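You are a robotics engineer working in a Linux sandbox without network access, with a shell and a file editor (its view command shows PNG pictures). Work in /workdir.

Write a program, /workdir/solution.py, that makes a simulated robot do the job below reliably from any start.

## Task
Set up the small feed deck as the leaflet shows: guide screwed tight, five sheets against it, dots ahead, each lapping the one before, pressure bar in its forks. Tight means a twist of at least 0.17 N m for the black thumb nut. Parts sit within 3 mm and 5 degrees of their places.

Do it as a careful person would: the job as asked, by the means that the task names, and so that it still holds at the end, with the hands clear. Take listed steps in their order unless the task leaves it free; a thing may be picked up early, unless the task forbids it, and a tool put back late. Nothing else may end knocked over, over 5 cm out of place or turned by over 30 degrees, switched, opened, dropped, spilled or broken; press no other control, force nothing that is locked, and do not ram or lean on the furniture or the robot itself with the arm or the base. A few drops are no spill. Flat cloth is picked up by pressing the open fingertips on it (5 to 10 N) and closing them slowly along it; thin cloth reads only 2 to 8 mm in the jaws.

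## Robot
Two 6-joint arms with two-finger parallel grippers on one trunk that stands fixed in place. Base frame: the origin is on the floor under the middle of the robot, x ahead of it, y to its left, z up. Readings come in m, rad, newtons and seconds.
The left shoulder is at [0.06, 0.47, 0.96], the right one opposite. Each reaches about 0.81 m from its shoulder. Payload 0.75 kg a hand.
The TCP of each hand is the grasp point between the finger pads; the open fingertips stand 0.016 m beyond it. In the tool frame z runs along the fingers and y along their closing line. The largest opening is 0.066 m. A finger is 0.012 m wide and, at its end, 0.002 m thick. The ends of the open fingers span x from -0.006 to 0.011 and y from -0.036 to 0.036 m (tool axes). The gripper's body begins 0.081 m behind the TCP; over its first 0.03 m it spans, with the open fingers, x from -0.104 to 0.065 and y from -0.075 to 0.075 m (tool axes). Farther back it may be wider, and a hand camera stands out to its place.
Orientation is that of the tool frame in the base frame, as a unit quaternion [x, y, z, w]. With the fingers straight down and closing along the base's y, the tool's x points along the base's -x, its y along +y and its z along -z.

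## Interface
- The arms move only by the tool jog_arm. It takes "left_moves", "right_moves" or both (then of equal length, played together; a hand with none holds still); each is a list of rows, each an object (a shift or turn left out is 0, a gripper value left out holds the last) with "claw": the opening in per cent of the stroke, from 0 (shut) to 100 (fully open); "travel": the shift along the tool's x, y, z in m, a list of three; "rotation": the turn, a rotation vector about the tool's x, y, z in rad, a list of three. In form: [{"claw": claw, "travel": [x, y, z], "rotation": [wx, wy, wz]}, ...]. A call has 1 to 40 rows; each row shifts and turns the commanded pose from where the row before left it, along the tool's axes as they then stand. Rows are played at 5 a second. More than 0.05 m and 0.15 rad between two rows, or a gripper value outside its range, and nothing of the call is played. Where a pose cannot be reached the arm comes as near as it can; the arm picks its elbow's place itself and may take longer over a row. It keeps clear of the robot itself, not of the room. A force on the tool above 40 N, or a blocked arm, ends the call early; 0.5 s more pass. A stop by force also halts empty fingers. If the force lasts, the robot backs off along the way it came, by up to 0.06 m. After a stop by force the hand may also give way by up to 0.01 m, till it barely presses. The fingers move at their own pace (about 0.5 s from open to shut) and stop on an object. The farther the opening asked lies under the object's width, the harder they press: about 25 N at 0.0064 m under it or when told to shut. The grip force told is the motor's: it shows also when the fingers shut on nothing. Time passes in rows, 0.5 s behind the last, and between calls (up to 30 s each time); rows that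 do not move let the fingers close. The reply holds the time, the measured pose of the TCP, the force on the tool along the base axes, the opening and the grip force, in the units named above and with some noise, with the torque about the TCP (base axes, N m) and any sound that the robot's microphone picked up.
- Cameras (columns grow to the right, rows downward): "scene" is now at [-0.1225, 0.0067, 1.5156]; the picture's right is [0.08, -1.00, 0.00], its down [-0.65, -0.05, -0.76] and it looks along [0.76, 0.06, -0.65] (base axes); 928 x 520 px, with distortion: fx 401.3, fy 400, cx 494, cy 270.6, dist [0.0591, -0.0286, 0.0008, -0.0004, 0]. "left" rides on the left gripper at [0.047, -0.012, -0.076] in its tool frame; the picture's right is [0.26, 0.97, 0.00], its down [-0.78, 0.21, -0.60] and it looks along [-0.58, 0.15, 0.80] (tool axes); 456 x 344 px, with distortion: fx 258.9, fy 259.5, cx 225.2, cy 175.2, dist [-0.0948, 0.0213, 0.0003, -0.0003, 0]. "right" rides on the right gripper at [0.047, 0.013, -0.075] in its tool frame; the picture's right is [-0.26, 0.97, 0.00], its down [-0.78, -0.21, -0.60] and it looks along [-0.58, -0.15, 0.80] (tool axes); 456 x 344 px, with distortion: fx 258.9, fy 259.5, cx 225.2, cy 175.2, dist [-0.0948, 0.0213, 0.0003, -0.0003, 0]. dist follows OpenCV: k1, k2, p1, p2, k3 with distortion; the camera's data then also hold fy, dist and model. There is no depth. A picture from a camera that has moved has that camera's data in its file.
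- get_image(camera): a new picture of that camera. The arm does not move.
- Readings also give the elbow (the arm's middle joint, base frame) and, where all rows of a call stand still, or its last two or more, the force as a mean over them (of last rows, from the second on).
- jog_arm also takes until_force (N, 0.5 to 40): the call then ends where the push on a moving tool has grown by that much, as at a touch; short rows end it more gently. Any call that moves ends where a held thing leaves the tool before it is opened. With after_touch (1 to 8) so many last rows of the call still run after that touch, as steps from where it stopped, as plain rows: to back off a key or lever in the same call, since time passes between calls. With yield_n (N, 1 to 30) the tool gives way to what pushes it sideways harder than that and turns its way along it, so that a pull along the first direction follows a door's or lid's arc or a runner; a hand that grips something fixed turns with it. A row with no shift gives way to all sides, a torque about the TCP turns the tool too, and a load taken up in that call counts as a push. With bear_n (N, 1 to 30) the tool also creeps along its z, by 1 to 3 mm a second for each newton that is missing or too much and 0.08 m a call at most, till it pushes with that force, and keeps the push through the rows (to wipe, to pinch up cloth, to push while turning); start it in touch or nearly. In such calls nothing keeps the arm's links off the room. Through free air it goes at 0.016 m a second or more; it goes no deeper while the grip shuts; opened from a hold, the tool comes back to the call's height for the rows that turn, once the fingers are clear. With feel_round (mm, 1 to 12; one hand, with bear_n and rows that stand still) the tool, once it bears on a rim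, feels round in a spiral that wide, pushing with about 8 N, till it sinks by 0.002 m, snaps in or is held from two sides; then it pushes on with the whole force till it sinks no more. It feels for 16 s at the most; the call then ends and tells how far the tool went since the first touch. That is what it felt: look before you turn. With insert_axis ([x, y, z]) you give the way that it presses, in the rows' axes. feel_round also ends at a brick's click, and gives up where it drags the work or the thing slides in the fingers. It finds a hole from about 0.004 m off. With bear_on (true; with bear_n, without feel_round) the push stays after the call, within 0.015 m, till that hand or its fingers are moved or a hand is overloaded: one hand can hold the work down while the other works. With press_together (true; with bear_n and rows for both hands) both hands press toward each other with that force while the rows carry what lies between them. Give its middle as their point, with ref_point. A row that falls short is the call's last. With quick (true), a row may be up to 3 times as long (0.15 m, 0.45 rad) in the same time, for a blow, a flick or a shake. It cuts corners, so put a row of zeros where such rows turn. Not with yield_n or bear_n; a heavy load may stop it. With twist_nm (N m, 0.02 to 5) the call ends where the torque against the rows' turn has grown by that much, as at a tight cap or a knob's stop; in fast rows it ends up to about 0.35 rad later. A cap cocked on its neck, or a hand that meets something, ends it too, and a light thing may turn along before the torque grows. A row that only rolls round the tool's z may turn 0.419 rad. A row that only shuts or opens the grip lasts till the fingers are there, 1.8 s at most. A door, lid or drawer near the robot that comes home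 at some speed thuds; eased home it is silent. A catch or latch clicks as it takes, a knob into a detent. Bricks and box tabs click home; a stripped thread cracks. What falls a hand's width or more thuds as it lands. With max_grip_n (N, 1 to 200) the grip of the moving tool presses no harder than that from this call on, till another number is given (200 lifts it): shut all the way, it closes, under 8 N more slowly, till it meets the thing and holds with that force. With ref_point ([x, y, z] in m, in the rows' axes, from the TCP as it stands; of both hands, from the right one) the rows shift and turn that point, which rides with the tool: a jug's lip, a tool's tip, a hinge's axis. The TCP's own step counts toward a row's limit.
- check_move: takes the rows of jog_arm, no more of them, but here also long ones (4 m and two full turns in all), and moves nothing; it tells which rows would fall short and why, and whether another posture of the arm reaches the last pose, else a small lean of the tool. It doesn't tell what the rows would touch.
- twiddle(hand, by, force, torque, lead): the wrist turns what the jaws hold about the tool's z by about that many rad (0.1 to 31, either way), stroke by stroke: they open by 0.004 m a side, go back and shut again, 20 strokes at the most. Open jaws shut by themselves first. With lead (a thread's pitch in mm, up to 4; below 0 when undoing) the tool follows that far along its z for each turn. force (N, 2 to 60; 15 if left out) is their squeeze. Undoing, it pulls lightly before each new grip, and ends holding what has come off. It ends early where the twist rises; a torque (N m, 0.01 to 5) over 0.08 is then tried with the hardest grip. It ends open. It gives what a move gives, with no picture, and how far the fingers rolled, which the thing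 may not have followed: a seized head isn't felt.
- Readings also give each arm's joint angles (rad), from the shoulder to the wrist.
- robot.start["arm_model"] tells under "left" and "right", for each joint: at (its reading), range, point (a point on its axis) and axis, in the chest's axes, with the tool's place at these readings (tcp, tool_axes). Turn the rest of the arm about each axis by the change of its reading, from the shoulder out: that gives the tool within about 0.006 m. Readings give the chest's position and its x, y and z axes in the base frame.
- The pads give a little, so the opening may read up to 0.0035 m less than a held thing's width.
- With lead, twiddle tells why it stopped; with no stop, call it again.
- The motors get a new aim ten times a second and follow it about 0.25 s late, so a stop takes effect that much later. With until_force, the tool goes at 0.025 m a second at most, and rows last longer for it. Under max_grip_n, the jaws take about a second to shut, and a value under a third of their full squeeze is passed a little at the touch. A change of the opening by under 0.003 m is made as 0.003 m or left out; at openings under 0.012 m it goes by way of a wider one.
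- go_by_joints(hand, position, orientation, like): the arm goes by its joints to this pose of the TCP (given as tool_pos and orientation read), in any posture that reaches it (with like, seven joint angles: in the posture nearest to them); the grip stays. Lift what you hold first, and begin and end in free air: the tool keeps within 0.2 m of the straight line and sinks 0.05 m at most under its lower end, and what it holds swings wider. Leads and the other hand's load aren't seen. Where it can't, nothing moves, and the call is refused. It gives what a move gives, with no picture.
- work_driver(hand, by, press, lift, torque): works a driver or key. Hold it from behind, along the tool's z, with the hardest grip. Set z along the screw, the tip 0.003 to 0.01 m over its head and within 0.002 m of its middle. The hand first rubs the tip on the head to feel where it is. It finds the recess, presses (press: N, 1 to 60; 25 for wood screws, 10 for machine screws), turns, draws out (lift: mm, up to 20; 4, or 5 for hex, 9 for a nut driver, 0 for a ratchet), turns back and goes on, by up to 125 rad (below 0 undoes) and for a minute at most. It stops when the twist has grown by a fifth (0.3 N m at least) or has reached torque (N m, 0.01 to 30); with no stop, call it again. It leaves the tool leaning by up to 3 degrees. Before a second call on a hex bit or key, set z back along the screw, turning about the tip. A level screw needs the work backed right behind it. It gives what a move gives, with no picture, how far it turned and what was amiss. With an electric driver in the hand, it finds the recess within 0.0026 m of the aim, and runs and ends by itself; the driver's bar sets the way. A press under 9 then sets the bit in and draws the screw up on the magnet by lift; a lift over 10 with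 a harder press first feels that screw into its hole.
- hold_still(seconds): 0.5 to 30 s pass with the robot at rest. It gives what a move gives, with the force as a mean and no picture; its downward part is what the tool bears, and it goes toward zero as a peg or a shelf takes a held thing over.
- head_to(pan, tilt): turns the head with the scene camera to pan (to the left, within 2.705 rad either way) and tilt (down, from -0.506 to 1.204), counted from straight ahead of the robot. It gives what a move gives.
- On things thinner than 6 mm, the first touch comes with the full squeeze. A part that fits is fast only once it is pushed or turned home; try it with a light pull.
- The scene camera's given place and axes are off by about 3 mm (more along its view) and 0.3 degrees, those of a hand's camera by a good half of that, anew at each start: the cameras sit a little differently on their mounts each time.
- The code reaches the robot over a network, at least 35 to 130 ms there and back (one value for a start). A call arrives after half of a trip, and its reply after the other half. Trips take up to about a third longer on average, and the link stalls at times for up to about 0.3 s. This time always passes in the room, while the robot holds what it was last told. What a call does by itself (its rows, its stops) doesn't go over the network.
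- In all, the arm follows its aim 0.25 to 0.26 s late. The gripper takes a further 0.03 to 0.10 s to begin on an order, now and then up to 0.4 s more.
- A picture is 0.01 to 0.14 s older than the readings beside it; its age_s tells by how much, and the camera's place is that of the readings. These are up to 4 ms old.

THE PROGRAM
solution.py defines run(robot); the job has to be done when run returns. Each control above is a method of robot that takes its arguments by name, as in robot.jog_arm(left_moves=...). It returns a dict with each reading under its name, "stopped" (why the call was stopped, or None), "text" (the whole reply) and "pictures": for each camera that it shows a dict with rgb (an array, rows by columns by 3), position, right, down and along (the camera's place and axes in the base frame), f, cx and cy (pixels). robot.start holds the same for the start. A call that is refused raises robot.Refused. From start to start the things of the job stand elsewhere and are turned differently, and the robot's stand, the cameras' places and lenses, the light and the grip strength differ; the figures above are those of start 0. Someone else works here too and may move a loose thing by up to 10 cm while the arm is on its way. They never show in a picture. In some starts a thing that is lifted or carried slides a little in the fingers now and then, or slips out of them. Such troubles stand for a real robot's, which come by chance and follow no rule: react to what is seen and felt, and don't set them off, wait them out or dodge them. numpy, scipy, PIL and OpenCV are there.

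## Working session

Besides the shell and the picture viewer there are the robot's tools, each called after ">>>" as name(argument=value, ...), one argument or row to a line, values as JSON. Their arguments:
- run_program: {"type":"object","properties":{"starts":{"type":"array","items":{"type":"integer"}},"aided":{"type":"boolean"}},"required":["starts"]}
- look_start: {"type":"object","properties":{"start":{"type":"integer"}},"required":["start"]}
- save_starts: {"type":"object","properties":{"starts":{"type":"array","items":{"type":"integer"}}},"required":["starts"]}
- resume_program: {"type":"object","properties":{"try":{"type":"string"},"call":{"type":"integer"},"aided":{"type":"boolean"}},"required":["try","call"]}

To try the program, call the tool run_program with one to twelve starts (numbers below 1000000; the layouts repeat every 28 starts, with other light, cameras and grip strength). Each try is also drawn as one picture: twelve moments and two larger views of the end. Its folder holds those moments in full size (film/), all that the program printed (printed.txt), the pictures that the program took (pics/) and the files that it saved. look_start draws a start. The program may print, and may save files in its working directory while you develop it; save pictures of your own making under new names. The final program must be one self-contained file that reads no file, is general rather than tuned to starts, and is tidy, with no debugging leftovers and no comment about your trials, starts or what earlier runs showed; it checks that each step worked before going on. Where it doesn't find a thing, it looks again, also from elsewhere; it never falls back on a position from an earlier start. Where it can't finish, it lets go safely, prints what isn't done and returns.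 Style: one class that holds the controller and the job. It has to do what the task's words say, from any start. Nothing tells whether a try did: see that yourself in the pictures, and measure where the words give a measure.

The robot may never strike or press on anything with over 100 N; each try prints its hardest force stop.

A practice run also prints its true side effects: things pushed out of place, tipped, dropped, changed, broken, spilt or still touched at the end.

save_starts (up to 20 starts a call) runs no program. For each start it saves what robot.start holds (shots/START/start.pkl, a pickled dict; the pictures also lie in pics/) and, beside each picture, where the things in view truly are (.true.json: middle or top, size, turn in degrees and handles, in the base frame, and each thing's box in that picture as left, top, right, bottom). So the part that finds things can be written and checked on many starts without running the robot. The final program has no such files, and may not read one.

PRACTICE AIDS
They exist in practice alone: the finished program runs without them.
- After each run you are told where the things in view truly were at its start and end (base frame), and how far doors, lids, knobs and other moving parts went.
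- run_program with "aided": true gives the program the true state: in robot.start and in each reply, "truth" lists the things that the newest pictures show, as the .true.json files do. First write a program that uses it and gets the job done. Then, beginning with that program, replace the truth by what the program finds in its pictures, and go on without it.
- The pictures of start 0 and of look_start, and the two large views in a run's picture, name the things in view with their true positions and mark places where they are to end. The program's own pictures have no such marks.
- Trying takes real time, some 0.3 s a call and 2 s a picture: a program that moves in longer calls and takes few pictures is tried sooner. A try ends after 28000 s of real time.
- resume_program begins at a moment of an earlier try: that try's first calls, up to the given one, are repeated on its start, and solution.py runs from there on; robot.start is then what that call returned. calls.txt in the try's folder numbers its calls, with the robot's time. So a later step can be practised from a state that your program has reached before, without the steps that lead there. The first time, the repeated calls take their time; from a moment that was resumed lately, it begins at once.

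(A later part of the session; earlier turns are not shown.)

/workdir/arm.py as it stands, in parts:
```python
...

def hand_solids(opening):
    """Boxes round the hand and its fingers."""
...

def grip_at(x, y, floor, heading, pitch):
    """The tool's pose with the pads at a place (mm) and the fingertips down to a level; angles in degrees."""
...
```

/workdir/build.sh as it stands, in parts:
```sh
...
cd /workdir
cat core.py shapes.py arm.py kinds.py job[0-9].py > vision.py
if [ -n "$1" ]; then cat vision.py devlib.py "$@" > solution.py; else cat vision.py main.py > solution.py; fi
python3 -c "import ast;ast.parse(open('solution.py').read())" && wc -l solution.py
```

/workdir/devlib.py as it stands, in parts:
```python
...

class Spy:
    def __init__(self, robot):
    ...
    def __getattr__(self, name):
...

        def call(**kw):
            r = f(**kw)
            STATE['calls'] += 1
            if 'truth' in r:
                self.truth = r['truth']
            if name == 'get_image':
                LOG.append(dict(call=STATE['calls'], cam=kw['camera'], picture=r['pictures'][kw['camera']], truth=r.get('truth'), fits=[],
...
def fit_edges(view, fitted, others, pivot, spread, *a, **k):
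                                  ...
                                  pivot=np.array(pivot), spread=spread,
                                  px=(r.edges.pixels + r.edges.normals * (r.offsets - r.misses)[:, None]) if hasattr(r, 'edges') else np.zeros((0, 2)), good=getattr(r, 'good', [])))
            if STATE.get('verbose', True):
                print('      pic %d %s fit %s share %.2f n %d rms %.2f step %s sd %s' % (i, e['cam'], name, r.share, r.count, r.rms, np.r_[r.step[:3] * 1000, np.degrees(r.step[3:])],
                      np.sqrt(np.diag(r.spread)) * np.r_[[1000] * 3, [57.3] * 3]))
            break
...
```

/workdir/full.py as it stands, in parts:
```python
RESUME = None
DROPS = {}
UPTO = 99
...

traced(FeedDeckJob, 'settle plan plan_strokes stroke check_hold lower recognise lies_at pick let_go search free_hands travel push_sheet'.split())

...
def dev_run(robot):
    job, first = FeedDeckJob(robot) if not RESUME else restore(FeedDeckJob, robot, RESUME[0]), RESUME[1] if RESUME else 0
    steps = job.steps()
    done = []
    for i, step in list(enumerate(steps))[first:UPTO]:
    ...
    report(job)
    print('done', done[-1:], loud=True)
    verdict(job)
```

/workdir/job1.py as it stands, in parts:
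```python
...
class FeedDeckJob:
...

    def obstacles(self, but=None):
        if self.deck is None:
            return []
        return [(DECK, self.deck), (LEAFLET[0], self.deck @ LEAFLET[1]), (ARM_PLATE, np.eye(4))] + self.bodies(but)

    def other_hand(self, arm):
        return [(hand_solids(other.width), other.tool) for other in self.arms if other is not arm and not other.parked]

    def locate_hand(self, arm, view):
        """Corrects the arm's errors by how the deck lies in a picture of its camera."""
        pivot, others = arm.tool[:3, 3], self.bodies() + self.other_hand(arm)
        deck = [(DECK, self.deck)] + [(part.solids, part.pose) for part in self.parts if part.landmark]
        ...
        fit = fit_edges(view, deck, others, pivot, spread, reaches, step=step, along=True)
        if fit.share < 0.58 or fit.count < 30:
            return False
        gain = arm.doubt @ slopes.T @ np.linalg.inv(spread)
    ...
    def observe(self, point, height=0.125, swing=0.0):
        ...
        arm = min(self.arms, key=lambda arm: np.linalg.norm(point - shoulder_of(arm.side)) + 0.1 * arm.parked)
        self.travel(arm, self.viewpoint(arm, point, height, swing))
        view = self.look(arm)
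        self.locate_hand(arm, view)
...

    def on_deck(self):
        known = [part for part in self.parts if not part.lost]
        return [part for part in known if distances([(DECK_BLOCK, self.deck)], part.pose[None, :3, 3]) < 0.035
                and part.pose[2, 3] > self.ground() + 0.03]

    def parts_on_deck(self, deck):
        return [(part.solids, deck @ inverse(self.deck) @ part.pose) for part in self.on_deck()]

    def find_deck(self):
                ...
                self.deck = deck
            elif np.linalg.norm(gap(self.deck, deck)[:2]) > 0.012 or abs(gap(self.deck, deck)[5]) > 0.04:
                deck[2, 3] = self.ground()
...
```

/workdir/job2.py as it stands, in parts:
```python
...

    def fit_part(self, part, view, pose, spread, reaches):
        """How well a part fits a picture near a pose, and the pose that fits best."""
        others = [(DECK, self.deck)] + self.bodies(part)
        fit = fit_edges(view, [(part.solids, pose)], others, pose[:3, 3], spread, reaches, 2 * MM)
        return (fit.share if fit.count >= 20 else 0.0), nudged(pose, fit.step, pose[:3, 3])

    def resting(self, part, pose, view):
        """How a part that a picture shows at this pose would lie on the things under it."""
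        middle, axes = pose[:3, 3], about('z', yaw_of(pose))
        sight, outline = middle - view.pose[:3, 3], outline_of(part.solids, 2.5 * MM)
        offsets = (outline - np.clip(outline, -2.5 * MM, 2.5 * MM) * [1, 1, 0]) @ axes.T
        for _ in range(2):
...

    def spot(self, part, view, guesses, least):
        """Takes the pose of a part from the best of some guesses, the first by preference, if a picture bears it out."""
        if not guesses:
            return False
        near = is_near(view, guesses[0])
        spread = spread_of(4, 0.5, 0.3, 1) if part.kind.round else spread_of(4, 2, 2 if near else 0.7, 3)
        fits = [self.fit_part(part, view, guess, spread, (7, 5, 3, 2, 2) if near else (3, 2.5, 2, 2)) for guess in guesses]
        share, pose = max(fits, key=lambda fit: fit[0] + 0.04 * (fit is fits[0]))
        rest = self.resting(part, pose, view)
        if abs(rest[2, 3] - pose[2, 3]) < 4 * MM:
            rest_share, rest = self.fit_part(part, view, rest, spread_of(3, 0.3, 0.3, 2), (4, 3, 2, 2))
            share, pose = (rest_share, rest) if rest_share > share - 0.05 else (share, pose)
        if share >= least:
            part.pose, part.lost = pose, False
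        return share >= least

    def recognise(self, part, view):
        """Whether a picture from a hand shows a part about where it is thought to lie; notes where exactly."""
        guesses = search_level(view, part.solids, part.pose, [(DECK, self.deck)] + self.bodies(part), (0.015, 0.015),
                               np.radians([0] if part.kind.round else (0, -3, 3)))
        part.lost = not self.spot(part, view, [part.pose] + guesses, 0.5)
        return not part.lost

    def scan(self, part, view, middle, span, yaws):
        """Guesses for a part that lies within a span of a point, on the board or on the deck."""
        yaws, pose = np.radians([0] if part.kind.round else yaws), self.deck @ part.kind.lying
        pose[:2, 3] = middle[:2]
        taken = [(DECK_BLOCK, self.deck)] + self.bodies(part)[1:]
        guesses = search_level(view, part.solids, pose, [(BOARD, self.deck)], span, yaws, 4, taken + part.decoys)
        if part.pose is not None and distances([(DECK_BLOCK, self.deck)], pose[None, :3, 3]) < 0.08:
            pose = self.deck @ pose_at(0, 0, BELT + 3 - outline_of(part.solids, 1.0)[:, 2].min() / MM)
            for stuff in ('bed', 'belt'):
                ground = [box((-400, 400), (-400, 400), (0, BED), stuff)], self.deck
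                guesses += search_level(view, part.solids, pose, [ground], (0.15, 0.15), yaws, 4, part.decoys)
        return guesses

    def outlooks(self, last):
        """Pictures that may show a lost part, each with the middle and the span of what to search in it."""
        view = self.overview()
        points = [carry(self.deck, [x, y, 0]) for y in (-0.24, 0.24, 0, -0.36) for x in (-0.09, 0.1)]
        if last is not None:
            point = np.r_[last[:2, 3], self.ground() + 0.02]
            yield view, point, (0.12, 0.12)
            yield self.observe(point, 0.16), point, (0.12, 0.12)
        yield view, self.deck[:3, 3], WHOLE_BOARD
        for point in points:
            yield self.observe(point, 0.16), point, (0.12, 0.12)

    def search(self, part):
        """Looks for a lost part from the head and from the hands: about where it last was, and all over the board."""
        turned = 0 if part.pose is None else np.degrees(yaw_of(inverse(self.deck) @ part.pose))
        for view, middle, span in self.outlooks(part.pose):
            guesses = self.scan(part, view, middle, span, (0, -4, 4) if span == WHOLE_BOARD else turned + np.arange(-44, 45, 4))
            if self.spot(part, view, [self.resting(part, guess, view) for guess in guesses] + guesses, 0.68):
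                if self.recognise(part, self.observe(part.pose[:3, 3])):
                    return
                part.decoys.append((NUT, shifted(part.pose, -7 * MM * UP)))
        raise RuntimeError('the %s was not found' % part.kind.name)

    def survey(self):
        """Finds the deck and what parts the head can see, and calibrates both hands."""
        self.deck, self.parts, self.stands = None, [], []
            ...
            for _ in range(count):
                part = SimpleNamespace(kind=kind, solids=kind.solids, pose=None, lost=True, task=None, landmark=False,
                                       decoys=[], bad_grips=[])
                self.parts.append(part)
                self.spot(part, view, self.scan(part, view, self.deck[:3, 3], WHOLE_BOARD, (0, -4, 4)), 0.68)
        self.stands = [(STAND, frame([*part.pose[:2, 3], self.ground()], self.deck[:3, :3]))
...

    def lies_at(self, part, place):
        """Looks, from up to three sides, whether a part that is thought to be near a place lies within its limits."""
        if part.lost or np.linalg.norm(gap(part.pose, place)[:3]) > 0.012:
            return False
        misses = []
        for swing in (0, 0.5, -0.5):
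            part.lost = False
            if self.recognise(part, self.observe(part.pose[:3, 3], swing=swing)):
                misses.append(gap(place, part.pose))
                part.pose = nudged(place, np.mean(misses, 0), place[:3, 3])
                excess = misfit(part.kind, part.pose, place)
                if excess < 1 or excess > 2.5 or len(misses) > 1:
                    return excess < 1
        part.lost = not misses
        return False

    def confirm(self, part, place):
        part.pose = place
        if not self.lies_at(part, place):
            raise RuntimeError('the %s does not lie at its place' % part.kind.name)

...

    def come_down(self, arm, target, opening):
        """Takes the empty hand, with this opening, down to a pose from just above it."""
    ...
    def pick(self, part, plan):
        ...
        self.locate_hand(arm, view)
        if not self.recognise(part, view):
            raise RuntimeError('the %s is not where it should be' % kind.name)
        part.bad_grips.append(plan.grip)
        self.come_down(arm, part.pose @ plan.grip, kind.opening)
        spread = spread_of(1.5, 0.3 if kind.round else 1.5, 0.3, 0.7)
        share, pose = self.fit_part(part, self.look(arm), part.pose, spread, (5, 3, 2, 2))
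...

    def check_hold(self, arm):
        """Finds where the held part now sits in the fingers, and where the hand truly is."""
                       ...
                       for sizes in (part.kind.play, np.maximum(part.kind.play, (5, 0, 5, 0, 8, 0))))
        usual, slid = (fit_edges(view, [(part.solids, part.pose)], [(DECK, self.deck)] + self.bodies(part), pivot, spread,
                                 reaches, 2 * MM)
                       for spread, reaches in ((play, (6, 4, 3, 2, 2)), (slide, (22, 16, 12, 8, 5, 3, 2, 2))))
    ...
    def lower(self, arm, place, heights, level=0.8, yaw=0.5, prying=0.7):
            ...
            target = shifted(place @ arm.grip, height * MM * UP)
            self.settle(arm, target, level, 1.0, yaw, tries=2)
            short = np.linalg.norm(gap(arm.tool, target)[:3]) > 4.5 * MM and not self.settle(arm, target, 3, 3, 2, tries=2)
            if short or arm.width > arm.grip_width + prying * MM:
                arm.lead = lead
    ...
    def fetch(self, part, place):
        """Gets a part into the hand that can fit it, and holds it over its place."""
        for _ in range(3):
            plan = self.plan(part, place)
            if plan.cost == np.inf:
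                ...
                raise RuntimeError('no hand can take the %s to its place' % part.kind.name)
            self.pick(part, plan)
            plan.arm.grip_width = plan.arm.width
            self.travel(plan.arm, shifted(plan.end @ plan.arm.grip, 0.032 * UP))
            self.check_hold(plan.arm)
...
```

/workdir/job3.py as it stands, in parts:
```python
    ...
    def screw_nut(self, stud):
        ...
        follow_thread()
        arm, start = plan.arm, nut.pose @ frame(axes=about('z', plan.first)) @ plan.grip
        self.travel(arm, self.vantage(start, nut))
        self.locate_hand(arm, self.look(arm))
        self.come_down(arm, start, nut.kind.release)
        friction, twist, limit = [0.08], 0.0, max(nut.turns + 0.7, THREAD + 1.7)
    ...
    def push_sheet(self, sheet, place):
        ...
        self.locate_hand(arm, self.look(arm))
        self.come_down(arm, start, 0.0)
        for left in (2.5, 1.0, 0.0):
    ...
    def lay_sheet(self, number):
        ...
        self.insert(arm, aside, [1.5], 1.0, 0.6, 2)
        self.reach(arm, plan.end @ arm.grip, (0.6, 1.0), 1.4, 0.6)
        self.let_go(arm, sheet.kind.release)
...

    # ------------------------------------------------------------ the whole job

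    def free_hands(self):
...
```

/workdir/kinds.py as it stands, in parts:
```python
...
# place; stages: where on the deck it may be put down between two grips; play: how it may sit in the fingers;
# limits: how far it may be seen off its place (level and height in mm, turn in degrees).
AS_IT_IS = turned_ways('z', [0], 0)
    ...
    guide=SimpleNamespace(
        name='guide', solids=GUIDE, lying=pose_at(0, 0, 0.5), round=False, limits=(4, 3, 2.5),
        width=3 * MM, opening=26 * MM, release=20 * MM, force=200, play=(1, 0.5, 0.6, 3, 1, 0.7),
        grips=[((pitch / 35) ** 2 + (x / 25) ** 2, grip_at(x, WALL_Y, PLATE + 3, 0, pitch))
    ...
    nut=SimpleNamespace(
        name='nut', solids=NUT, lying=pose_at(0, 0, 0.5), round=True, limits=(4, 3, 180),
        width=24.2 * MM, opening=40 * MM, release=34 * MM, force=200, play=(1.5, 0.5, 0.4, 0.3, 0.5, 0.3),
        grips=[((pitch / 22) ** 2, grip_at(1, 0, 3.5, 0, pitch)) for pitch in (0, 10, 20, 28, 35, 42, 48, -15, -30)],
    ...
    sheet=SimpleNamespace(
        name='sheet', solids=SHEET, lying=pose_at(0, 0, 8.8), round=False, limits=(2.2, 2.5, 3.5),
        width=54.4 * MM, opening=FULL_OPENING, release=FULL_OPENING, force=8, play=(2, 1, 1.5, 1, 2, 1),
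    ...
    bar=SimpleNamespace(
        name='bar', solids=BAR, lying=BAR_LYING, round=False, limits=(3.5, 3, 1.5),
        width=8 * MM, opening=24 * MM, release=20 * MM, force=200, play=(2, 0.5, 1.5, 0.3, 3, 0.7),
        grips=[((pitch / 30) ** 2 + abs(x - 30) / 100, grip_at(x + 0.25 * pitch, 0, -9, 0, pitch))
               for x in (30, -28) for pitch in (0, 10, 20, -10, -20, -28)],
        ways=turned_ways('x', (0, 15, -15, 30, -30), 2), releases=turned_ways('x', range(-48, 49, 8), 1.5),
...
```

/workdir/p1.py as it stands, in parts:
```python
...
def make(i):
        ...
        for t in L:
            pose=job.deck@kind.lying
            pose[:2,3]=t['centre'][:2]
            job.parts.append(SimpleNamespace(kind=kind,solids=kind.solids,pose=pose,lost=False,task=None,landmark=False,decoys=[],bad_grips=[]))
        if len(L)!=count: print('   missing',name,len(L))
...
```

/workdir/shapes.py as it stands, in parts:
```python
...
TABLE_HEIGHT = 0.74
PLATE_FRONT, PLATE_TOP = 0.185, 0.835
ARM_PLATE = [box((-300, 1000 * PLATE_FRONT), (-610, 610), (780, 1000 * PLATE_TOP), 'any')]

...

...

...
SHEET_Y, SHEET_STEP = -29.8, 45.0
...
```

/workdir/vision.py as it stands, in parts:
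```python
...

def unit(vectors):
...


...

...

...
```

```bash
cd /workdir && mkdir -p old/v2 && cp core.py shapes.py arm.py kinds.py job[123].py full.py devlib.py old/v2/ && python3 - <<'E'
import re
def sub(path, a, b, count=1):
    s=open(path).read()
    assert a in s, (path, a[:60])
    open(path,'w').write(s.replace(a,b,count))

# ---- core
sub('core.py','''def unit(vectors):
    return vectors / np.maximum(np.linalg.norm(vectors, axis=-1, keepdims=True), 1e-12)
''','''def unit(vectors):
    return vectors / np.maximum(np.linalg.norm(vectors, axis=-1, keepdims=True), 1e-12)


def without_roll(pose):
    """The pose, turned about its own x till its y is level."""
    across = unit(np.cross(UP, pose[:3, 0]))
    return frame(pose[:3, 3], np.c_[pose[:3, 0], across, np.cross(pose[:3, 0], across)])
''')
sub('core.py','''def tops_under(bodies, points):''','''def screened(bodies, eye, points):
    """Which points some bodies hide from an eye."""
    return cast(bodies, eye, unit(points - eye))[0] < np.linalg.norm(points - eye, axis=1)


def tops_under(bodies, points):''')
sub('core.py','''    return SimpleNamespace(points=points, pixels=pixels, normals=normals, outer=colours[0][keep],
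                           inner=colours[1][keep], across=across, owner=owner[keep], index=index[keep])''',
'''    return SimpleNamespace(points=points, tangents=tangents, across=across, pixels=pixels, normals=normals,
                           outer=colours[0][keep], inner=colours[1][keep])''')
sub('core.py','''            parts.append((carry(pose, points), tangents @ pose[:3, :3].T, np.full(len(points), number),
                          np.arange(len(points))))
            number += 1
    points, tangents, owner, index = (np.concatenate(column) for column in zip(*parts))
    keep = in_sight(view, points)
    points, tangents, owner, index = points[keep], tangents[keep], owner[keep], index[keep]''',
'''            parts.append((carry(pose, points), tangents @ pose[:3, :3].T, np.full(len(points), number)))
            number += 1
    points, tangents, owner = (np.concatenate(column) for column in zip(*parts))
    keep = in_sight(view, points)
    points, tangents, owner = points[keep], tangents[keep], owner[keep]''')
sub('core.py','''    result = SimpleNamespace(step=step, spread=spread, share=0.0, count=0, rms=9.0)
''','')
sub('core.py','''        if len(edges.points) < 8:
            return result
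        offsets, sureness = find_edges(view, edges, reach)''','''        if len(edges.points) < 8:
            return SimpleNamespace(step=step, spread=spread, share=0.0, count=0, good=[])
        offsets, sureness = find_edges(view, edges, reach)''')
sub('core.py','''    misses = offsets - slopes @ change
    good = (sureness > 0.25) & (np.abs(misses) < 1.2)
    return SimpleNamespace(step=step, spread=np.linalg.inv(firmness), share=good.mean(), count=int(good.sum()),
                           rms=np.sqrt(np.mean(misses[good] ** 2)) if good.any() else 9.0,
                           edges=edges, misses=misses, good=good, offsets=offsets)''','''    good = (sureness > 0.25) & (np.abs(offsets - slopes @ change) < 1.2)
    return SimpleNamespace(step=step, spread=np.linalg.inv(firmness), share=good.mean(), count=int(good.sum()), good=good,
                           edges=edges)''')
sub('core.py','''    Its middle lies on none of the bodies in taken.''','''    Its middle lies neither on nor behind any of the bodies in taken.''')
sub('core.py','''    shifts = shifts[(distances(taken, origin + shifts) > 6 * MM) & (np.abs(flatten(view, origin + shifts)) < 1.3).all(1)]
''','''    middles = origin + shifts
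    shifts = shifts[(distances(taken, middles) > 6 * MM) & (np.abs(flatten(view, middles)) < 1.3).all(1)
                    & ~screened(taken, view.pose[:3, 3], middles + 0.01 * UP)]
''')
sub('devlib.py',"px=(r.edges.pixels + r.edges.normals * (r.offsets - r.misses)[:, None]) if hasattr(r, 'edges') else np.zeros((0, 2)), good=getattr(r, 'good', [])))",
 "px=r.edges.pixels if hasattr(r, 'edges') else np.zeros((0, 2)), good=r.good))")
sub('devlib.py',"print('      pic %d %s fit %s share %.2f n %d rms %.2f step %s sd %s' % (i, e['cam'], name, r.share, r.count, r.rms, np.r_[r.step[:3] * 1000, np.degrees(r.step[3:])],\n                      np.sqrt(np.diag(r.spread)) * np.r_[[1000] * 3, [57.3] * 3]))",
 "print('      pic %d %s fit %s share %.2f n %d step %s' % (i, e['cam'], name, r.share, r.count, np.r_[r.step[:3] * 1000, np.degrees(r.step[3:])].round(1)))")

# ---- shapes
sub('shapes.py',"LEAFLET = [box((0, 20), (-212, 212), (0, 330), 'any')]","LEAFLET = [box((0, 20), (-212, 212), (0, 330), 'paper')]")
E
python3 - <<'E'
# overlay leaflet + plate model on a few pictures
import sys; sys.path.insert(0,'/workdir')
import os; os.chdir('/workdir'); os.system('./build.sh full.py')
from vision import *
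from lg import *
ims=[]
for run,idx in (('041_start15',(0,21,30,31)),('041_start18',(68,0))):
    log=load(run); job=pickle.load(open(glob.glob('runs/%s*/ck_1.pkl'%run)[0],'rb'))[1]
    for i in idx:
        e=log[i]; v=make_view(e['picture'],e['fits'][-1]['pose']); sc=1.2 if e['cam']!='scene' else 0.6
        im=render(dict(e,cam='scene'),sc,False)
        for solids,pose in ((LEAFLET[0],job['deck']@LEAFLET[1]),(ARM_PLATE,np.eye(4))):
            P=carry(pose,outline_of(solids,4*MM)); P=P[in_sight(v,P)]
            for u in project(v,P): cv2.circle(im,tuple(int(a) for a in (u+.5)*sc),1,(0,255,255),-1)
        ims.append(im)
mosaic(ims,3)
E
```

```text
1860 solution.py
```

View /workdir/v/a.png

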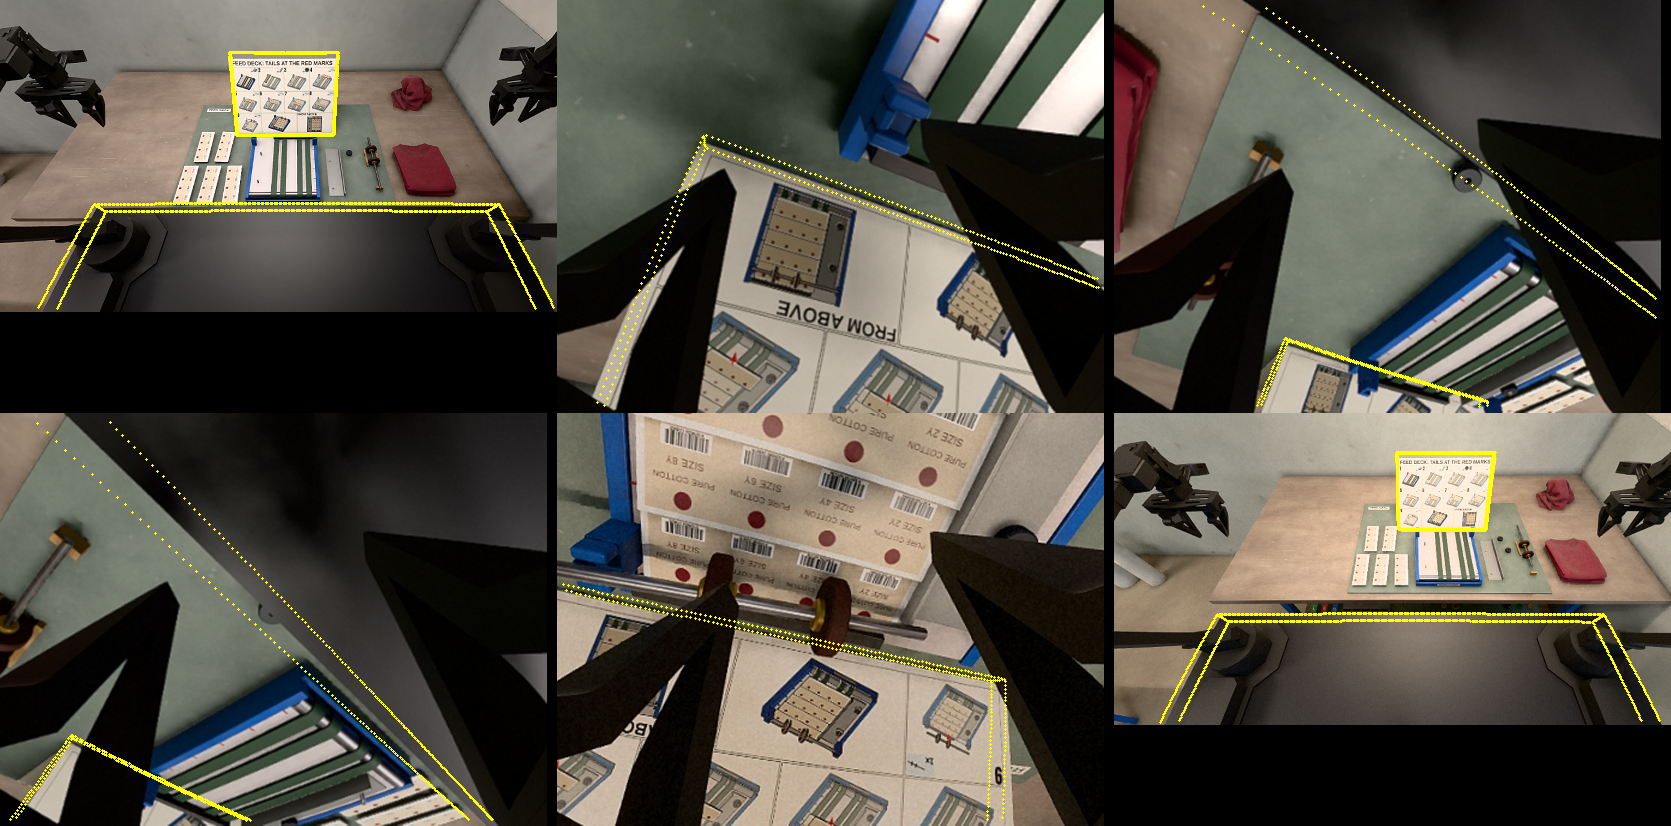

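```bash
cd /workdir && python3 - <<'E'
from vision import *
from lg import *
log=load('041_start15')
res={}
for i in (0,30,31,32,42):
    e=log[i]; v=make_view(e['picture'],e['fits'][-1]['pose']); v.hidden=e['fits'][-1]['hidden']
    out=[]
    for z in (0.80,0.82,0.84,0.86):
        best=[]
        for x in np.arange(0.14,0.215,0.0005):
            P=np.c_[np.full(200,x),np.linspace(-0.35,0.3,200),np.full(200,z)]; k=in_sight(v,P)
            if k.sum()<10: best.append((0,x)); continue
            d=0.0015 if i else 0.003
            a=sample(v.smooth,project(v,P[k]+[d,0,0])); b=sample(v.smooth,project(v,P[k]-[d,0,0]))
            best.append((np.median((a-b).sum(1)),x))
        out.append('%.4f(%d)'%max(best)[::-1])
    print(i,v.pose[:3,3].round(3),out)
E
```

```text
0 [-0.134  0.     1.496] ['0.1900(51)', '0.1805(60)', '0.1715(66)', '0.1620(74)']
30 [ 0.142 -0.294  0.969] ['0.1850(245)', '0.1795(247)', '0.1745(262)', '0.1700(246)']
31 [ 0.118 -0.269  0.962] ['0.1900(97)', '0.1815(102)', '0.1725(106)', '0.1630(109)']
32 [ 0.305 -0.249  0.966] ['0.2145(0)', '0.2145(0)', '0.2145(0)', '0.2145(0)']
42 [ 0.141 -0.292  0.972] ['0.1845(268)', '0.1795(266)', '0.1745(279)', '0.1695(274)']
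```

```bash
cd /workdir && cat > ed.py <<'E'
def sub(path, a, b, count=1):
    s=open(path).read()
    assert a in s, (path, a[:70])
    open(path,'w').write(s.replace(a,b,count))
def span(path, start, end, new):
    """replace from start (incl.) up to end (excl.)"""
    s=open(path).read()
    i=s.index(start); j=s.index(end,i+1) if end else len(s)
    open(path,'w').write(s[:i]+new+s[j:])
E
python3 - <<'E'
from ed import *
sub('shapes.py','PLATE_FRONT, PLATE_TOP = 0.185, 0.835','PLATE_FRONT, PLATE_TOP = 0.18, 0.828')
sub('shapes.py',"ARM_PLATE = [box((-300, 1000 * PLATE_FRONT), (-610, 610), (780, 1000 * PLATE_TOP), 'any')]","ARM_PLATE = [box((-300, 1000 * PLATE_FRONT), (-610, 610), (780, 1000 * PLATE_TOP), 'any')], np.eye(4)")

# ---- job1
sub('job1.py','''        return [(DECK, self.deck), (LEAFLET[0], self.deck @ LEAFLET[1]), (ARM_PLATE, np.eye(4))] + self.bodies(but)''',
'''        return [(DECK, self.deck)] + self.scenery() + self.bodies(but)''')
sub('job1.py','''    def obstacles(self, but=None):''','''    def scenery(self):
        return [(LEAFLET[0], self.deck @ LEAFLET[1]), ARM_PLATE]

    def obstacles(self, but=None):''')
span('job1.py','    def other_hand(self, arm):','    def locate_hand','')
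sub('job1.py','''        pivot, others = arm.tool[:3, 3], self.bodies() + self.other_hand(arm)''','''        pivot, others = arm.tool[:3, 3], self.scenery() + self.bodies()''')
sub('job1.py','''        if fit.share < 0.58 or fit.count < 30:
            return False''','''        if fit.share < 0.33 and len(fit.good) > 150 and angle <= 0.015:
            raise RuntimeError('the deck is not where it should be')
        if fit.share < 0.58 or fit.count < 30:
            return False''')
sub('job1.py','''        self.travel(arm, self.viewpoint(arm, point, height, swing))
        view = self.look(arm)''','''        poses = [self.viewpoint(arm, point, height, swing + more) for more in (0, 0.5, -0.5, 1.0, -1.0)]
        beside = point[None] - [0.035, 0, 0.01]
        self.travel(arm, min(poses, key=lambda pose: screened([ARM_PLATE], (pose @ arm.mount)[:3, 3], beside)[0]))
        view = self.look(arm)''')
sub('job1.py','''> 0.012 or abs(gap(self.deck, deck)[5]) > 0.04:''','''> 5 * MM or abs(gap(self.deck, deck)[5]) > 0.02:''')

# ---- arm: the other hand is no longer modelled
span('arm.py','def hand_solids(opening):','def grip_at','')
span('shapes.py',"# A hand as the other hand's camera sees it","# Where the parts belong",'')

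# ---- kinds
sub('kinds.py','''# limits: how far it may be seen off its place (level and height in mm, turn in degrees).''',
'''# limits: how far it may be seen off its place (level and height in mm, turn in degrees); twin: the pose, the other
# way round, in which it looks much the same; shows: the least share of its edges that a hand's camera finds.''')
sub('kinds.py',"round=False, limits=(4, 3, 2.5),","round=False, limits=(4, 3, 2.5),\n        twin=pose_at(0, 0, 0, 180), shows=0.55,")
sub('kinds.py',"round=True, limits=(4, 3, 180),","round=True, limits=(4, 3, 180),\n        twin=np.eye(4), shows=0.5,")
sub('kinds.py',"round=False, limits=(2.2, 2.5, 3.5),","round=False, limits=(2.1, 2.5, 3.5),\n        twin=pose_at(0, 0, 0, 180), shows=0.55,")
sub('kinds.py',"round=False, limits=(3.5, 3, 1.5),","round=False, limits=(3.5, 3, 1.5),\n        twin=pose_at(60, 0, 0, 180), shows=0.42,")
sub('kinds.py','''grip_at(x + 0.25 * pitch, 0, -9, 0, pitch))
               for x in (30, -28) for pitch''','''grip_at(x + 0.25 * pitch * way, 0, -9, 90 - 90 * way, pitch))
               for way in (1, -1) for x in (30, -28) for pitch''')

# ---- job2
span('job2.py','    def fit_part(self','    def resting','''    def fit_part(self, part, view, pose, spread, reaches):
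        """The pose near a given one at which a part fits a picture best, and how well; its ends must show too."""
        fit = fit_edges(view, [(part.solids, pose)], self.obstacles(part), pose[:3, 3], spread, reaches, 2 * MM)
        found = SimpleNamespace(pose=nudged(pose, fit.step, pose[:3, 3]), share=0.0, score=0.0)
        if fit.count >= 20:
            crosswise = fit.good[np.abs(fit.edges.tangents @ pose[:3, 0]) < 0.7]
            found.share = min(fit.share, (crosswise.sum() + 1) / (len(crosswise) + 1) + 0.2)
            found.score = fit.count - 0.3 * (len(fit.good) - fit.count)
        return found

''')
span('job2.py','    def spot(self','    def outlooks','''    def spot(self, part, view, guesses, least):
        """Takes the pose of a part from the best of some guesses, the first by preference, if a picture bears it out."""
        if not guesses:
            return False
        near = is_near(view, guesses[0])
        spread = spread_of(4, 0.5, 0.3, 1) if part.kind.round else spread_of(4, 2, 2 if near else 0.7, 3)
        reaches = (7, 5, 3, 2, 2) if near else (3, 2.5, 2, 2)
        fits = [self.fit_part(part, view, guess, spread, reaches) for guess in guesses]
        best = max(fits, key=lambda fit: (fit.share >= least, fit.score * (1.05 if fit is fits[0] else 1)))
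        if not part.kind.round:
            twin = self.fit_part(part, view, best.pose @ part.kind.twin, spread, reaches)
            best = twin if twin.score > 1.1 * best.score else best
        rest = self.resting(part, best.pose, view)
        if abs(rest[2, 3] - best.pose[2, 3]) < 4 * MM:
            rested = self.fit_part(part, view, rest, spread_of(3, 0.3, 0.3, 2), (4, 3, 2, 2))
            best = rested if rested.share > best.share - 0.05 else best
        if best.share >= least:
            part.pose, part.lost = without_roll(best.pose) if part.kind is KINDS.bar else best.pose, False
        return best.share >= least

    def recognise(self, part, view):
        """Whether a picture from a hand shows a part about where it is thought to lie; notes where exactly."""
        guesses = search_level(view, part.solids, part.pose, self.obstacles(part), (0.015, 0.015),
                               np.radians([0] if part.kind.round else (0, -3, 3)))
        part.lost = not self.spot(part, view, [part.pose] + guesses, part.kind.shows)
        return not part.lost

    def scan(self, part, view, middle, span, yaws):
        """Guesses for a part that lies within a span of a point, on the board or on the deck."""
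        yaws, pose = np.radians([0] if part.kind.round else yaws), self.deck @ part.kind.lying
        pose[:2, 3] = middle[:2]
        taken = [(DECK_BLOCK, self.deck)] + self.scenery() + self.bodies(part)[1:]
        guesses = search_level(view, part.solids, pose, [(BOARD, self.deck)], span, yaws, 4, taken + part.decoys)
        if part.pose is not None and distances([(DECK_BLOCK, self.deck)], pose[None, :3, 3]) < 0.08:
            pose = self.deck @ pose_at(0, 0, BELT + 3 - outline_of(part.solids, 1.0)[:, 2].min() / MM)
            for stuff in ('bed', 'belt'):
                ground = [box((-400, 400), (-400, 400), (0, BED), stuff)], self.deck
                guesses += search_level(view, part.solids, pose, [ground], (0.15, 0.15), yaws, 4, self.scenery() + part.decoys)
        return guesses

''')
span('job2.py','    def outlooks','    def survey','''    def outlooks(self, last):
        """Pictures that may show a lost part, each with the middle, the span and the turns (degrees) to search in it."""
        view = self.overview()
        turns = np.arange(-44, 45, 4) + (0 if last is None else np.degrees(yaw_of(inverse(self.deck) @ last)))
        if last is not None:
            point = np.r_[last[:2, 3], self.ground() + 0.02]
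            yield view, point, (0.12, 0.12), turns
            yield self.observe(point, 0.16), point, (0.12, 0.12), turns
        yield view, self.deck[:3, 3], WHOLE_BOARD, (0, -4, 4)
        yield view, self.deck[:3, 3], WHOLE_BOARD, np.arange(-88, 89, 4)
        for point in [carry(self.deck, [x, y, 0]) for y in (-0.24, 0.24, 0, -0.36) for x in (-0.09, 0.1)]:
            yield self.observe(point, 0.16), point, (0.12, 0.12), turns

    def search(self, part):
        """Looks for a lost part from the head and from the hands: about where it last was, and all over the board."""
        for view, middle, span, turns in self.outlooks(part.pose):
            guesses = self.scan(part, view, middle, span, turns)
            if self.spot(part, view, [self.resting(part, guess, view) for guess in guesses] + guesses, part.kind.shows + 0.13):
                if self.recognise(part, self.observe(part.pose[:3, 3])):
                    return
                part.decoys.append((NUT, shifted(part.pose, -7 * MM * UP)))
        part.decoys = []
        raise RuntimeError('the %s was not found' % part.kind.name)

''')
sub('job2.py',"self.scan(part, view, self.deck[:3, 3], WHOLE_BOARD, (0, -4, 4)), 0.68)","self.scan(part, view, self.deck[:3, 3], WHOLE_BOARD, (0, -4, 4)), kind.shows + 0.13)")
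span('job2.py','    def come_down(self','    def check_hold','''    def come_down(self, arm, part, grip, opening, watch=True):
        """Takes the empty hand, with this opening, down to its pose at a part; it watches that the part stays there."""
        for height, pace in ((18, 0.02), (3, 0.007)):
            above = shifted(part.pose @ grip, height * MM * UP)
            self.follow(arm, [opening] + between(arm.tool, above, pace))
            if height > 10:
                self.settle(arm, above, 1.5, 3, 1.5, tries=4)
            if watch:
                spread = spread_of(1.5, 0.3 if part.kind.round else 1.5, 0.3, 0.7)
                found = self.fit_part(part, self.look(arm), part.pose, spread, (5, 3, 2, 2))
                if found.share > part.kind.shows - 0.1:
                    part.pose = found.pose
                elif self.setbacks % 3 < 2:
                    part.lost = True
                    raise RuntimeError('the %s is no longer under the hand' % part.kind.name)
        self.reach(arm, part.pose @ grip, 1.0, 0.8, 1.0)

    def pick(self, part, plan):
        """Looks at a part from just above, grips it and lifts it."""
        arm, kind, way = plan.arm, part.kind, inverse(part.pose) @ plan.start
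        grip = way @ plan.grip
        self.travel(arm, self.vantage(part.pose @ grip, part))
        view = self.look(arm)
        self.locate_hand(arm, view)
        if not self.recognise(part, view) or misfit(kind, part.pose @ way, plan.start) > 5:
            raise RuntimeError('the %s is not where it should be' % kind.name)
        part.bad_grips.append(plan.grip)
        self.come_down(arm, part, grip, kind.opening)
        spare = carry(inverse(part.pose) @ arm.tool, hand_points(kind.opening)[0])[:, 2].min()
        if kind is KINDS.sheet and spare > 0:
            self.steer(arm, [joints_to(arm, shifted(arm.tool, -(spare + 1.2 * MM) * UP))])
        self.set_opening(arm, 0.0, max_grip_n=kind.force)
        if not self.holds(arm, kind):
            part.lost = True
            raise RuntimeError('the %s was not between the fingers' % kind.name)
        part.bad_grips.pop()
        part.pose = part.pose @ way
        arm.held, arm.grip, arm.origin = part, inverse(part.pose) @ arm.tool, (part.pose, arm.tool)
        self.go(arm, shifted(arm.tool, 0.025 * UP), 0.008)

''')
sub('job2.py',"fit_edges(view, [(part.solids, part.pose)], [(DECK, self.deck)] + self.bodies(part), pivot, spread,\n                                 reaches, 2 * MM)","fit_edges(view, [(part.solids, part.pose)], self.obstacles(part), pivot, spread, reaches, 2 * MM)")
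sub('job2.py','''            self.settle(arm, target, level, 1.0, yaw, tries=2)
            short = np.linalg.norm(gap(arm.tool, target)[:3]) > 4.5 * MM and not self.settle(arm, target, 3, 3, 2, tries=2)
            if short or arm.width > arm.grip_width + prying * MM:''','''            for limits in ((level, 1.0, yaw), (3, 3, 2)):
                self.settle(arm, target, *limits, tries=2)
                short = np.linalg.norm(np.minimum(gap(arm.tool, target)[:3], (1, 1, 0))) > 4.5 * MM
                if not short:
                    break
            if short or arm.width > arm.grip_width + prying * MM:''')

# ---- job3
sub('job3.py','''        arm, start = plan.arm, nut.pose @ frame(axes=about('z', plan.first)) @ plan.grip
        self.travel(arm, self.vantage(start, nut))
        self.locate_hand(arm, self.look(arm))
        self.come_down(arm, start, nut.kind.release)''','''        arm, grip = plan.arm, frame(axes=about('z', plan.first)) @ plan.grip
        self.travel(arm, self.vantage(nut.pose @ grip, nut))
        self.locate_hand(arm, self.look(arm))
        self.come_down(arm, nut, grip, nut.kind.release, watch=False)''')
sub('job3.py',"self.come_down(arm, start, 0.0)","self.come_down(arm, sheet, inverse(sheet.pose) @ start, 0.0, watch=False)")
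sub('job3.py',"self.reach(arm, plan.end @ arm.grip, (0.6, 1.0), 1.4, 0.6)","self.reach(arm, shifted(plan.end, 0.7 * MM * self.deck[:3, 1]) @ arm.grip, (0.6, 1.0), 1.4, 0.6)")
E
./build.sh full.py
```

```text
1874 solution.py
```

```bash
cd /workdir && python3 - <<'E'
from ed import *
sub('job2.py',"misfit(kind, part.pose @ way, plan.start) > 5:","misfit(kind, part.pose @ way, plan.start) > 2.5:")
sub('job2.py','''pose=None, lost=True, task=None, landmark=False,
                                       decoys=[], bad_grips=[])''','''pose=None, home=None, lost=True, task=None,
                                       placed=False, landmark=False, decoys=[], bad_grips=[])''')
span('job2.py','    def lies_at(self','    def confirm','''    def lies_at(self, part, place):
        """Looks, from up to three sides, whether a part that is thought to be near a place lies within its limits.

        One that was seen there before is given a little more room.
        """
        if np.linalg.norm(gap(part.pose, place)[:3]) > 0.012:
            return False
        misses, excess = [], np.inf
        for swing in (0, 0.5, -0.5):
            part.lost = False
            if self.recognise(part, self.observe(part.pose[:3, 3], swing=swing)):
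                misses.append(gap(place, part.pose))
                part.pose = nudged(place, np.mean(misses, 0), place[:3, 3])
                excess = misfit(part.kind, part.pose, place) / (1.25 if part.placed else 1)
                if excess < 1 or excess > 2.5 or len(misses) > 1:
                    break
        part.lost, part.placed = not misses, excess < 1
        return part.placed

''')
sub('job2.py','''        part.bad_grips.pop()
        part.pose = part.pose @ way
''','''        part.bad_grips.pop()
        part.home = part.pose if part.home is None else part.home
        part.pose, part.placed = part.pose @ way, False
''')
sub('job1.py','''    def on_deck(self):
        known = [part for part in self.parts if not part.lost]
        return [part for part in known if distances([(DECK_BLOCK, self.deck)], part.pose[None, :3, 3]) < 0.035
                and part.pose[2, 3] > self.ground() + 0.03]
''','''    def on_deck(self):
        """The parts that lie on the deck, or were last seen there."""
        return [part for part in self.parts if part.pose is not None and part.pose[2, 3] > self.ground() + 0.03
                and distances([(DECK_BLOCK, self.deck)], part.pose[None, :3, 3]) < 0.05]
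''')
sub('job1.py',"for part in self.on_deck()]","for part in self.on_deck() if not part.lost]")
sub('job3.py','''    # ------------------------------------------------------------ the whole job
''','''    def put_aside(self, part):
        """Takes a part off the deck, back to where it first lay."""
        if part.lost:
            self.search(part)
        plan = self.fetch(part, part.home)
        self.put_down(plan.arm, plan.end)
        part.pose = part.home

    def stack(self, first, count):
        """Sees to it that the sheets and then the bar lie right, from the first up to a count of them.

        After a setback it begins at the bottom. What lies on a sheet that has been shifted is taken off.
        """
        tasks = [*range(len(TAILS)), 'bar'][:count]
        for part in self.parts:
            if part.lost and part.task in tasks and not part.covered:
                self.search(part)
        for number in range(0 if self.setbacks else first, count):
            above = [part for task in tasks[number + 1:] for part in self.on_deck() if part.task == task]
            while above and not self.lies_at(self.part_of(number), self.sheet_place(number)):
                self.put_aside(above.pop())
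            if tasks[number] == 'bar':
                self.fit_bar()
            elif not above:
                self.lay_sheet(number)

    # ------------------------------------------------------------ the whole job
''')
E
```

```text
(no output)
```

```bash
cd /workdir && python3 - <<'E'
from ed import *
sub('job3.py','''        for part in self.parts:
            if part.lost and part.task in tasks and not part.covered:
                self.search(part)
''','''        if self.part_of(tasks[-1]) and self.part_of(tasks[-1]).lost:
            self.search(self.part_of(tasks[-1]))
''')
span('job2.py','    def part_for(self','    # ------------------------------------------------------------ picking','''    def part_of(self, task):
        return next((part for part in self.parts if part.task == task), None)

    def part_for(self, task, kind, place):
        """The part that was chosen for a task, at first the spare one that is easiest to bring there; found if lost."""
        if not self.part_of(task):
            spare = [part for part in self.parts if part.kind is kind and part.task is None]
            min(spare, key=lambda part: np.inf if part.lost else min(self.plan_move(part, part.pose, place).cost, 99)).task = task
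        part = self.part_of(task)
        if part.lost:
            self.search(part)
        return part

''')
sub('job3.py',"nut = next(part for part in self.parts if part.task == stud)","nut = self.part_of(stud)")
sub('job3.py','''        steps += [('sheet %d' % (number + 1), self.lay_sheet, number) for number in range(len(TAILS))]
        return steps + [('the pressure bar in its forks', self.fit_bar)]''','''        layers = ['sheet %d' % (number + 1) for number in range(len(TAILS))] + ['the pressure bar in its forks']
        steps += [(name, self.stack, number, number + 1) for number, name in enumerate(layers)]
        return steps + [('the last check of the sheets and the bar', self.stack, 0, len(layers))]''')
sub('shapes.py','STAGING_COST, ATTEMPTS = 4.0, 9','STAGING_COST, ATTEMPTS = 4.0, 12')
sub('p1.py','lost=False,task=None,','lost=False,home=None,placed=False,task=None,')
sub('p1.py','            pose=job.deck@kind.lying\n',"            pose=job.deck@(pose_at(0,0,0,180) if 'bar' in name and abs(t['yaw'])>90 else np.eye(4))@kind.lying\n")

# injection
sub('devlib.py','''        def call(**kw):
            r = f(**kw)
''','''        def call(**kw):
            cut = inject(kw) if name == 'jog_arm' else False
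            r = f(**kw)
            if cut:
                r['stopped'] = 'the held thing has left the tool (injected)'
''')
sub('devlib.py','class Spy:','''RNG = np.random.default_rng()


def inject(kw):
    job = STATE.get('job')
    arm = next((a for a in job.arms if a.held), None) if job else None
    if arm is None:
        STATE['fuse'] = None
        return False
    rows = kw.get(arm.name + '_moves')
    kind = arm.held.kind
    if STATE.get('fuse') is None:
        go = RNG.random() < DROPS.get(kind.name, 0) and STATE.get('dropped', 0) < DROPS.get('max', 5) and STATE.get('n' + kind.name, 0) < DROPS.get('each', 3)
        STATE['fuse'] = int(RNG.integers(*DROPS.get('rows', (2, 26)))) if go else 10 ** 6
    if not rows or 'bear_n' in kw:
        return False
    if STATE['fuse'] >= len(rows):
        STATE['fuse'] -= len(rows)
        return False
    k = STATE['fuse']
    STATE['fuse'] = 10 ** 6
    STATE['dropped'] = STATE.get('dropped', 0) + 1
    STATE['n' + kind.name] = STATE.get('n' + kind.name, 0) + 1
    rows = [dict(r) for r in rows[:k + 3]]
    rows[k]['claw'] = min(100.0, 100 * (kind.width + 0.012) / 0.066)
    kw[arm.name + '_moves'] = rows + [{}, {'claw': 0.0}]
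    print('   INJECT drop of %s at call %d row %d' % (kind.name, STATE['calls'] + 1, k))
    STATE.setdefault('drops', []).append(kind.name[0])
    return True


class Spy:''')
sub('full.py',"    steps = job.steps()\n","    STATE['job'] = job\n    steps = job.steps()\n")
sub('full.py',"print('done', done[-1:], loud=True)","print('done', done[-1:], ''.join(STATE.get('drops', [])), loud=True)")
sub('full.py',"'settle plan plan_strokes","'put_aside settle plan plan_strokes")
E
./build.sh full.py && cat > sv.py <<'E'
"""offline survey on logged head pictures: python3 sv.py RUNPREFIX..."""
from vision import *
import pickle,glob,sys,time
from multiprocessing import Pool
np.set_printoptions(suppress=True,precision=1,linewidth=200)
class R: pass
def one(d):
    log=pickle.load(open(d+'/log.pkl','rb')); e=log[0]
    if e['cam']!='scene': return d+' -'
    r=R(); r.start=pickle.load(open('shots/0/start.pkl','rb')); job=FeedDeckJob(r); t=time.time()
    view=make_view(e['picture']); job.overview=lambda *a: view; job.calibrate=lambda arm: True
    fits=[]; f0=job.fit_part
    def f(part,*a):
        x=f0(part,*a); fits.append((part,x)); return x
    job.fit_part=f
    job.survey(); out=[]
    for p in job.parts:
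        F=[x for q,x in fits if q is p]
        if p.lost: out.append(p.kind.name[0]+'-LOST(%.2f)'%max([x.share for x in F]+[0])); continue
        T=[t for t in (e['truth'] or []) if p.kind.name in t['name']]
        err=min([np.linalg.norm(np.array(t['centre'][:2])-p.pose[:2,3]) for t in T]+[9])*1000
        s='%s%.2f'%(p.kind.name[0],F[-1].share)
        if not p.kind.round: s+='/%.2f'%(F[-2].score/max(x.score for x in F[:-2]))
        if abs(yaw_of(p.pose))>1: s+='FLIP'
        if T and err>9: s+='ERR%d'%err
        out.append(s)
    return d[5:]+' '+' '.join(out)+' %.0fs'%(time.time()-t)
if __name__=='__main__':
    D=[d for p in sys.argv[1:] for d in sorted(glob.glob('runs/%s*'%p))]
    for o in Pool(4).map(one,D): print(o)
E
nproc; python3 sv.py 041 038 037 032; python3 p1.py "[18,16,15]"
```

```text
1942 solution.py
2
041_start12 s0.67/1.00 s0.67/1.00 s0.67/0.63 s0.67/0.59 s0.67/0.37 b0.79/0.84 g0.75/0.87 n0.96 n0.89 57s
041_start15 s0.67/1.00 s0.67/1.00 s0.67/0.61 s0.67/0.56 s0.67/0.32 b0.81/0.86 g0.95/0.49 n0.97 n0.77ERR564 51s
041_start16 s0.67/1.00 s0.67/1.00 s0.67/0.57 s0.67/0.58 s0.67/0.32 b0.83/0.79 g0.80/0.60 n0.84 n0.82 63s
041_start18 s0.67/0.77 s0.67/0.83 s0.67/0.59 s0.67/0.61 s0.67/0.42 b0.81/1.23FLIP g-LOST(0.65) n0.82 n0.84 48s
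041_start21 s0.67/1.00ERR9 s0.67/1.00 s0.67/0.57ERR9 s0.67/0.55 s0.67/0.38 b0.81/0.84 g0.84/0.65 n0.99 n0.83 76s
041_start8 s0.67/1.00 s0.67/1.00 s0.67/0.56 s0.67/0.55 s0.67/0.33 b0.81/0.81 g0.87/0.57 n0.96 n0.87 55s
038_start0 s0.67/1.00 s0.67/1.00 s0.67/0.60 s0.67/0.54 s0.67/0.38 b0.80/0.86 g0.79/0.59 n0.83 n0.83 62s
038_start1 s0.67/0.68 s0.67/0.75 s0.67/0.55 s0.67/0.36 s0.67/0.33 b0.72/0.81 g0.75/0.70 n0.73 n0.69 48s
038_start12 s0.67/1.00 s0.67/1.00 s0.67/0.64 s0.67/0.60 s0.67/0.37 b0.79/0.93 g0.75/0.84 n0.95 n0.95 63s
038_start15 s0.67/1.00 s0.67/1.00 s0.67/0.54 s0.67/0.56 s0.67/0.30 b0.78/0.84 g0.95/0.51 n0.99 n-LOST(0.54) 58s
038_start16 s0.67/1.00 s0.67/1.00 s0.67/0.57 s0.67/0.55 s0.67/0.32 b0.83/0.79 g0.77/0.65 n0.82 n0.83 68s
038_start21 s0.67/1.00ERR9 s0.67/1.00ERR9 s0.67/0.64 s0.67/0.61 s0.67/0.38 b0.82/0.86 g0.91/0.59 n0.99 n0.81 80s
038_start23 s0.67/0.99 s0.67/1.00 s0.67/0.64 s0.67/0.54 s0.67/0.31 b0.74/0.91 g0.79/0.60 n0.99 n0.98 70s
038_start9 s0.67/1.00 s0.67/1.00 s0.67/0.58 s0.67/0.58 s0.67/0.31 b0.71/0.84 g0.82/0.57 n0.99 n0.83 46s
037_start12 s0.67/1.00 s0.67/1.00 s0.67/0.64 s0.67/0.59 s0.67/0.37 b0.78/0.83 g0.75/0.88 n0.96 n0.89 61s
037_start16 s0.67/1.00 s0.67/1.00 s0.67/0.58 s0.67/0.57 s0.67/0.32 b0.84/0.76 g0.78/0.62 n0.85 n0.83 69s
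037_start21 s0.67/1.00ERR9 s0.67/1.00 s0.67/0.57ERR9 s0.67/0.55 s0.67/0.37 b0.81/0.85 g0.84/0.64 n0.98 n0.83 56s
037_start3 s0.67/1.00 s0.67/1.00 s0.67/0.63 s0.67/0.52 s0.67/0.30 b0.76/0.93 g0.76/0.71 n0.95 n0.88 27s
032_start17 s0.67/1.00 s0.67/0.99 s0.67/0.60 s0.67/0.60 s0.67/0.31 b0.81/0.91 g0.86/0.57 n0.97 n0.89 49s
18 [ 493. -145.] G r0.1/10 N r0.9/19 [r p25 114] N r0.0/0 [r p0 246] S r6.5/32S>r0.9/15 S l7.1/40S>r0.4/8 S l7.5/40S>r0.4/8 S l4.4/41 S l3.0/40 B r0.2/15 12s
16 [493.  51.] G r5.7/29S>l1.0/29 N r4.4/10S>l0.2/10 [l p0 246] N r3.4/35 [l p0 246] S l2.7/41 S l1.1/32 S l0.7/14 S l0.5/14 S l0.4/8 B r6.8/12S>r2.7/47 7s
15 [377.  50.] G r4.1/0S>l0.1/0 N r3.8/35 [l p0 246] N r2.1/27 [l p0 246] S l0.9/15 S l0.4/8 S l0.4/8 S l0.4/8 S l0.4/8 B r1.0/25 7s
```

```bash
cd /workdir && python3 - <<'E'
from ed import *
sub('job2.py',"best = twin if twin.score > 1.1 * best.score else best","best = twin if twin.score > best.score * (1.0 if part.lost else 1.1) else best")
sub('job2.py','''        """Looks at a part from just above, grips it and lifts it."""''','''        """Looks at a part from just above, grips it and lifts it; gives False where it lies too far off for the plan."""''')
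sub('job2.py','''        if not self.recognise(part, view) or misfit(kind, part.pose @ way, plan.start) > 2.5:
            raise RuntimeError('the %s is not where it should be' % kind.name)
''','''        if not self.recognise(part, view):
            raise RuntimeError('the %s is not where it should be' % kind.name)
        if misfit(kind, part.pose @ way, plan.start) > 2.5:
            return False
''')
sub('job2.py','''        self.go(arm, shifted(arm.tool, 0.025 * UP), 0.008)

''','''        self.go(arm, shifted(arm.tool, 0.025 * UP), 0.008)
        arm.grip_width = arm.width
        return True

''')
sub('job2.py','''        for _ in range(3):
            plan = self.plan(part, place)''','''        for _ in range(5):
            plan = self.plan(part, place)''')
sub('job2.py','''            self.pick(part, plan)
            plan.arm.grip_width = plan.arm.width
''','''            if not self.pick(part, plan):
                continue
''')
sub('full.py',"DROPS = {}","DROPS = dict(guide=0.4, nut=0.5, sheet=0.25, bar=0.5, max=6, each=2)")
E
./build.sh full.py
```

```text
1946 solution.py
```

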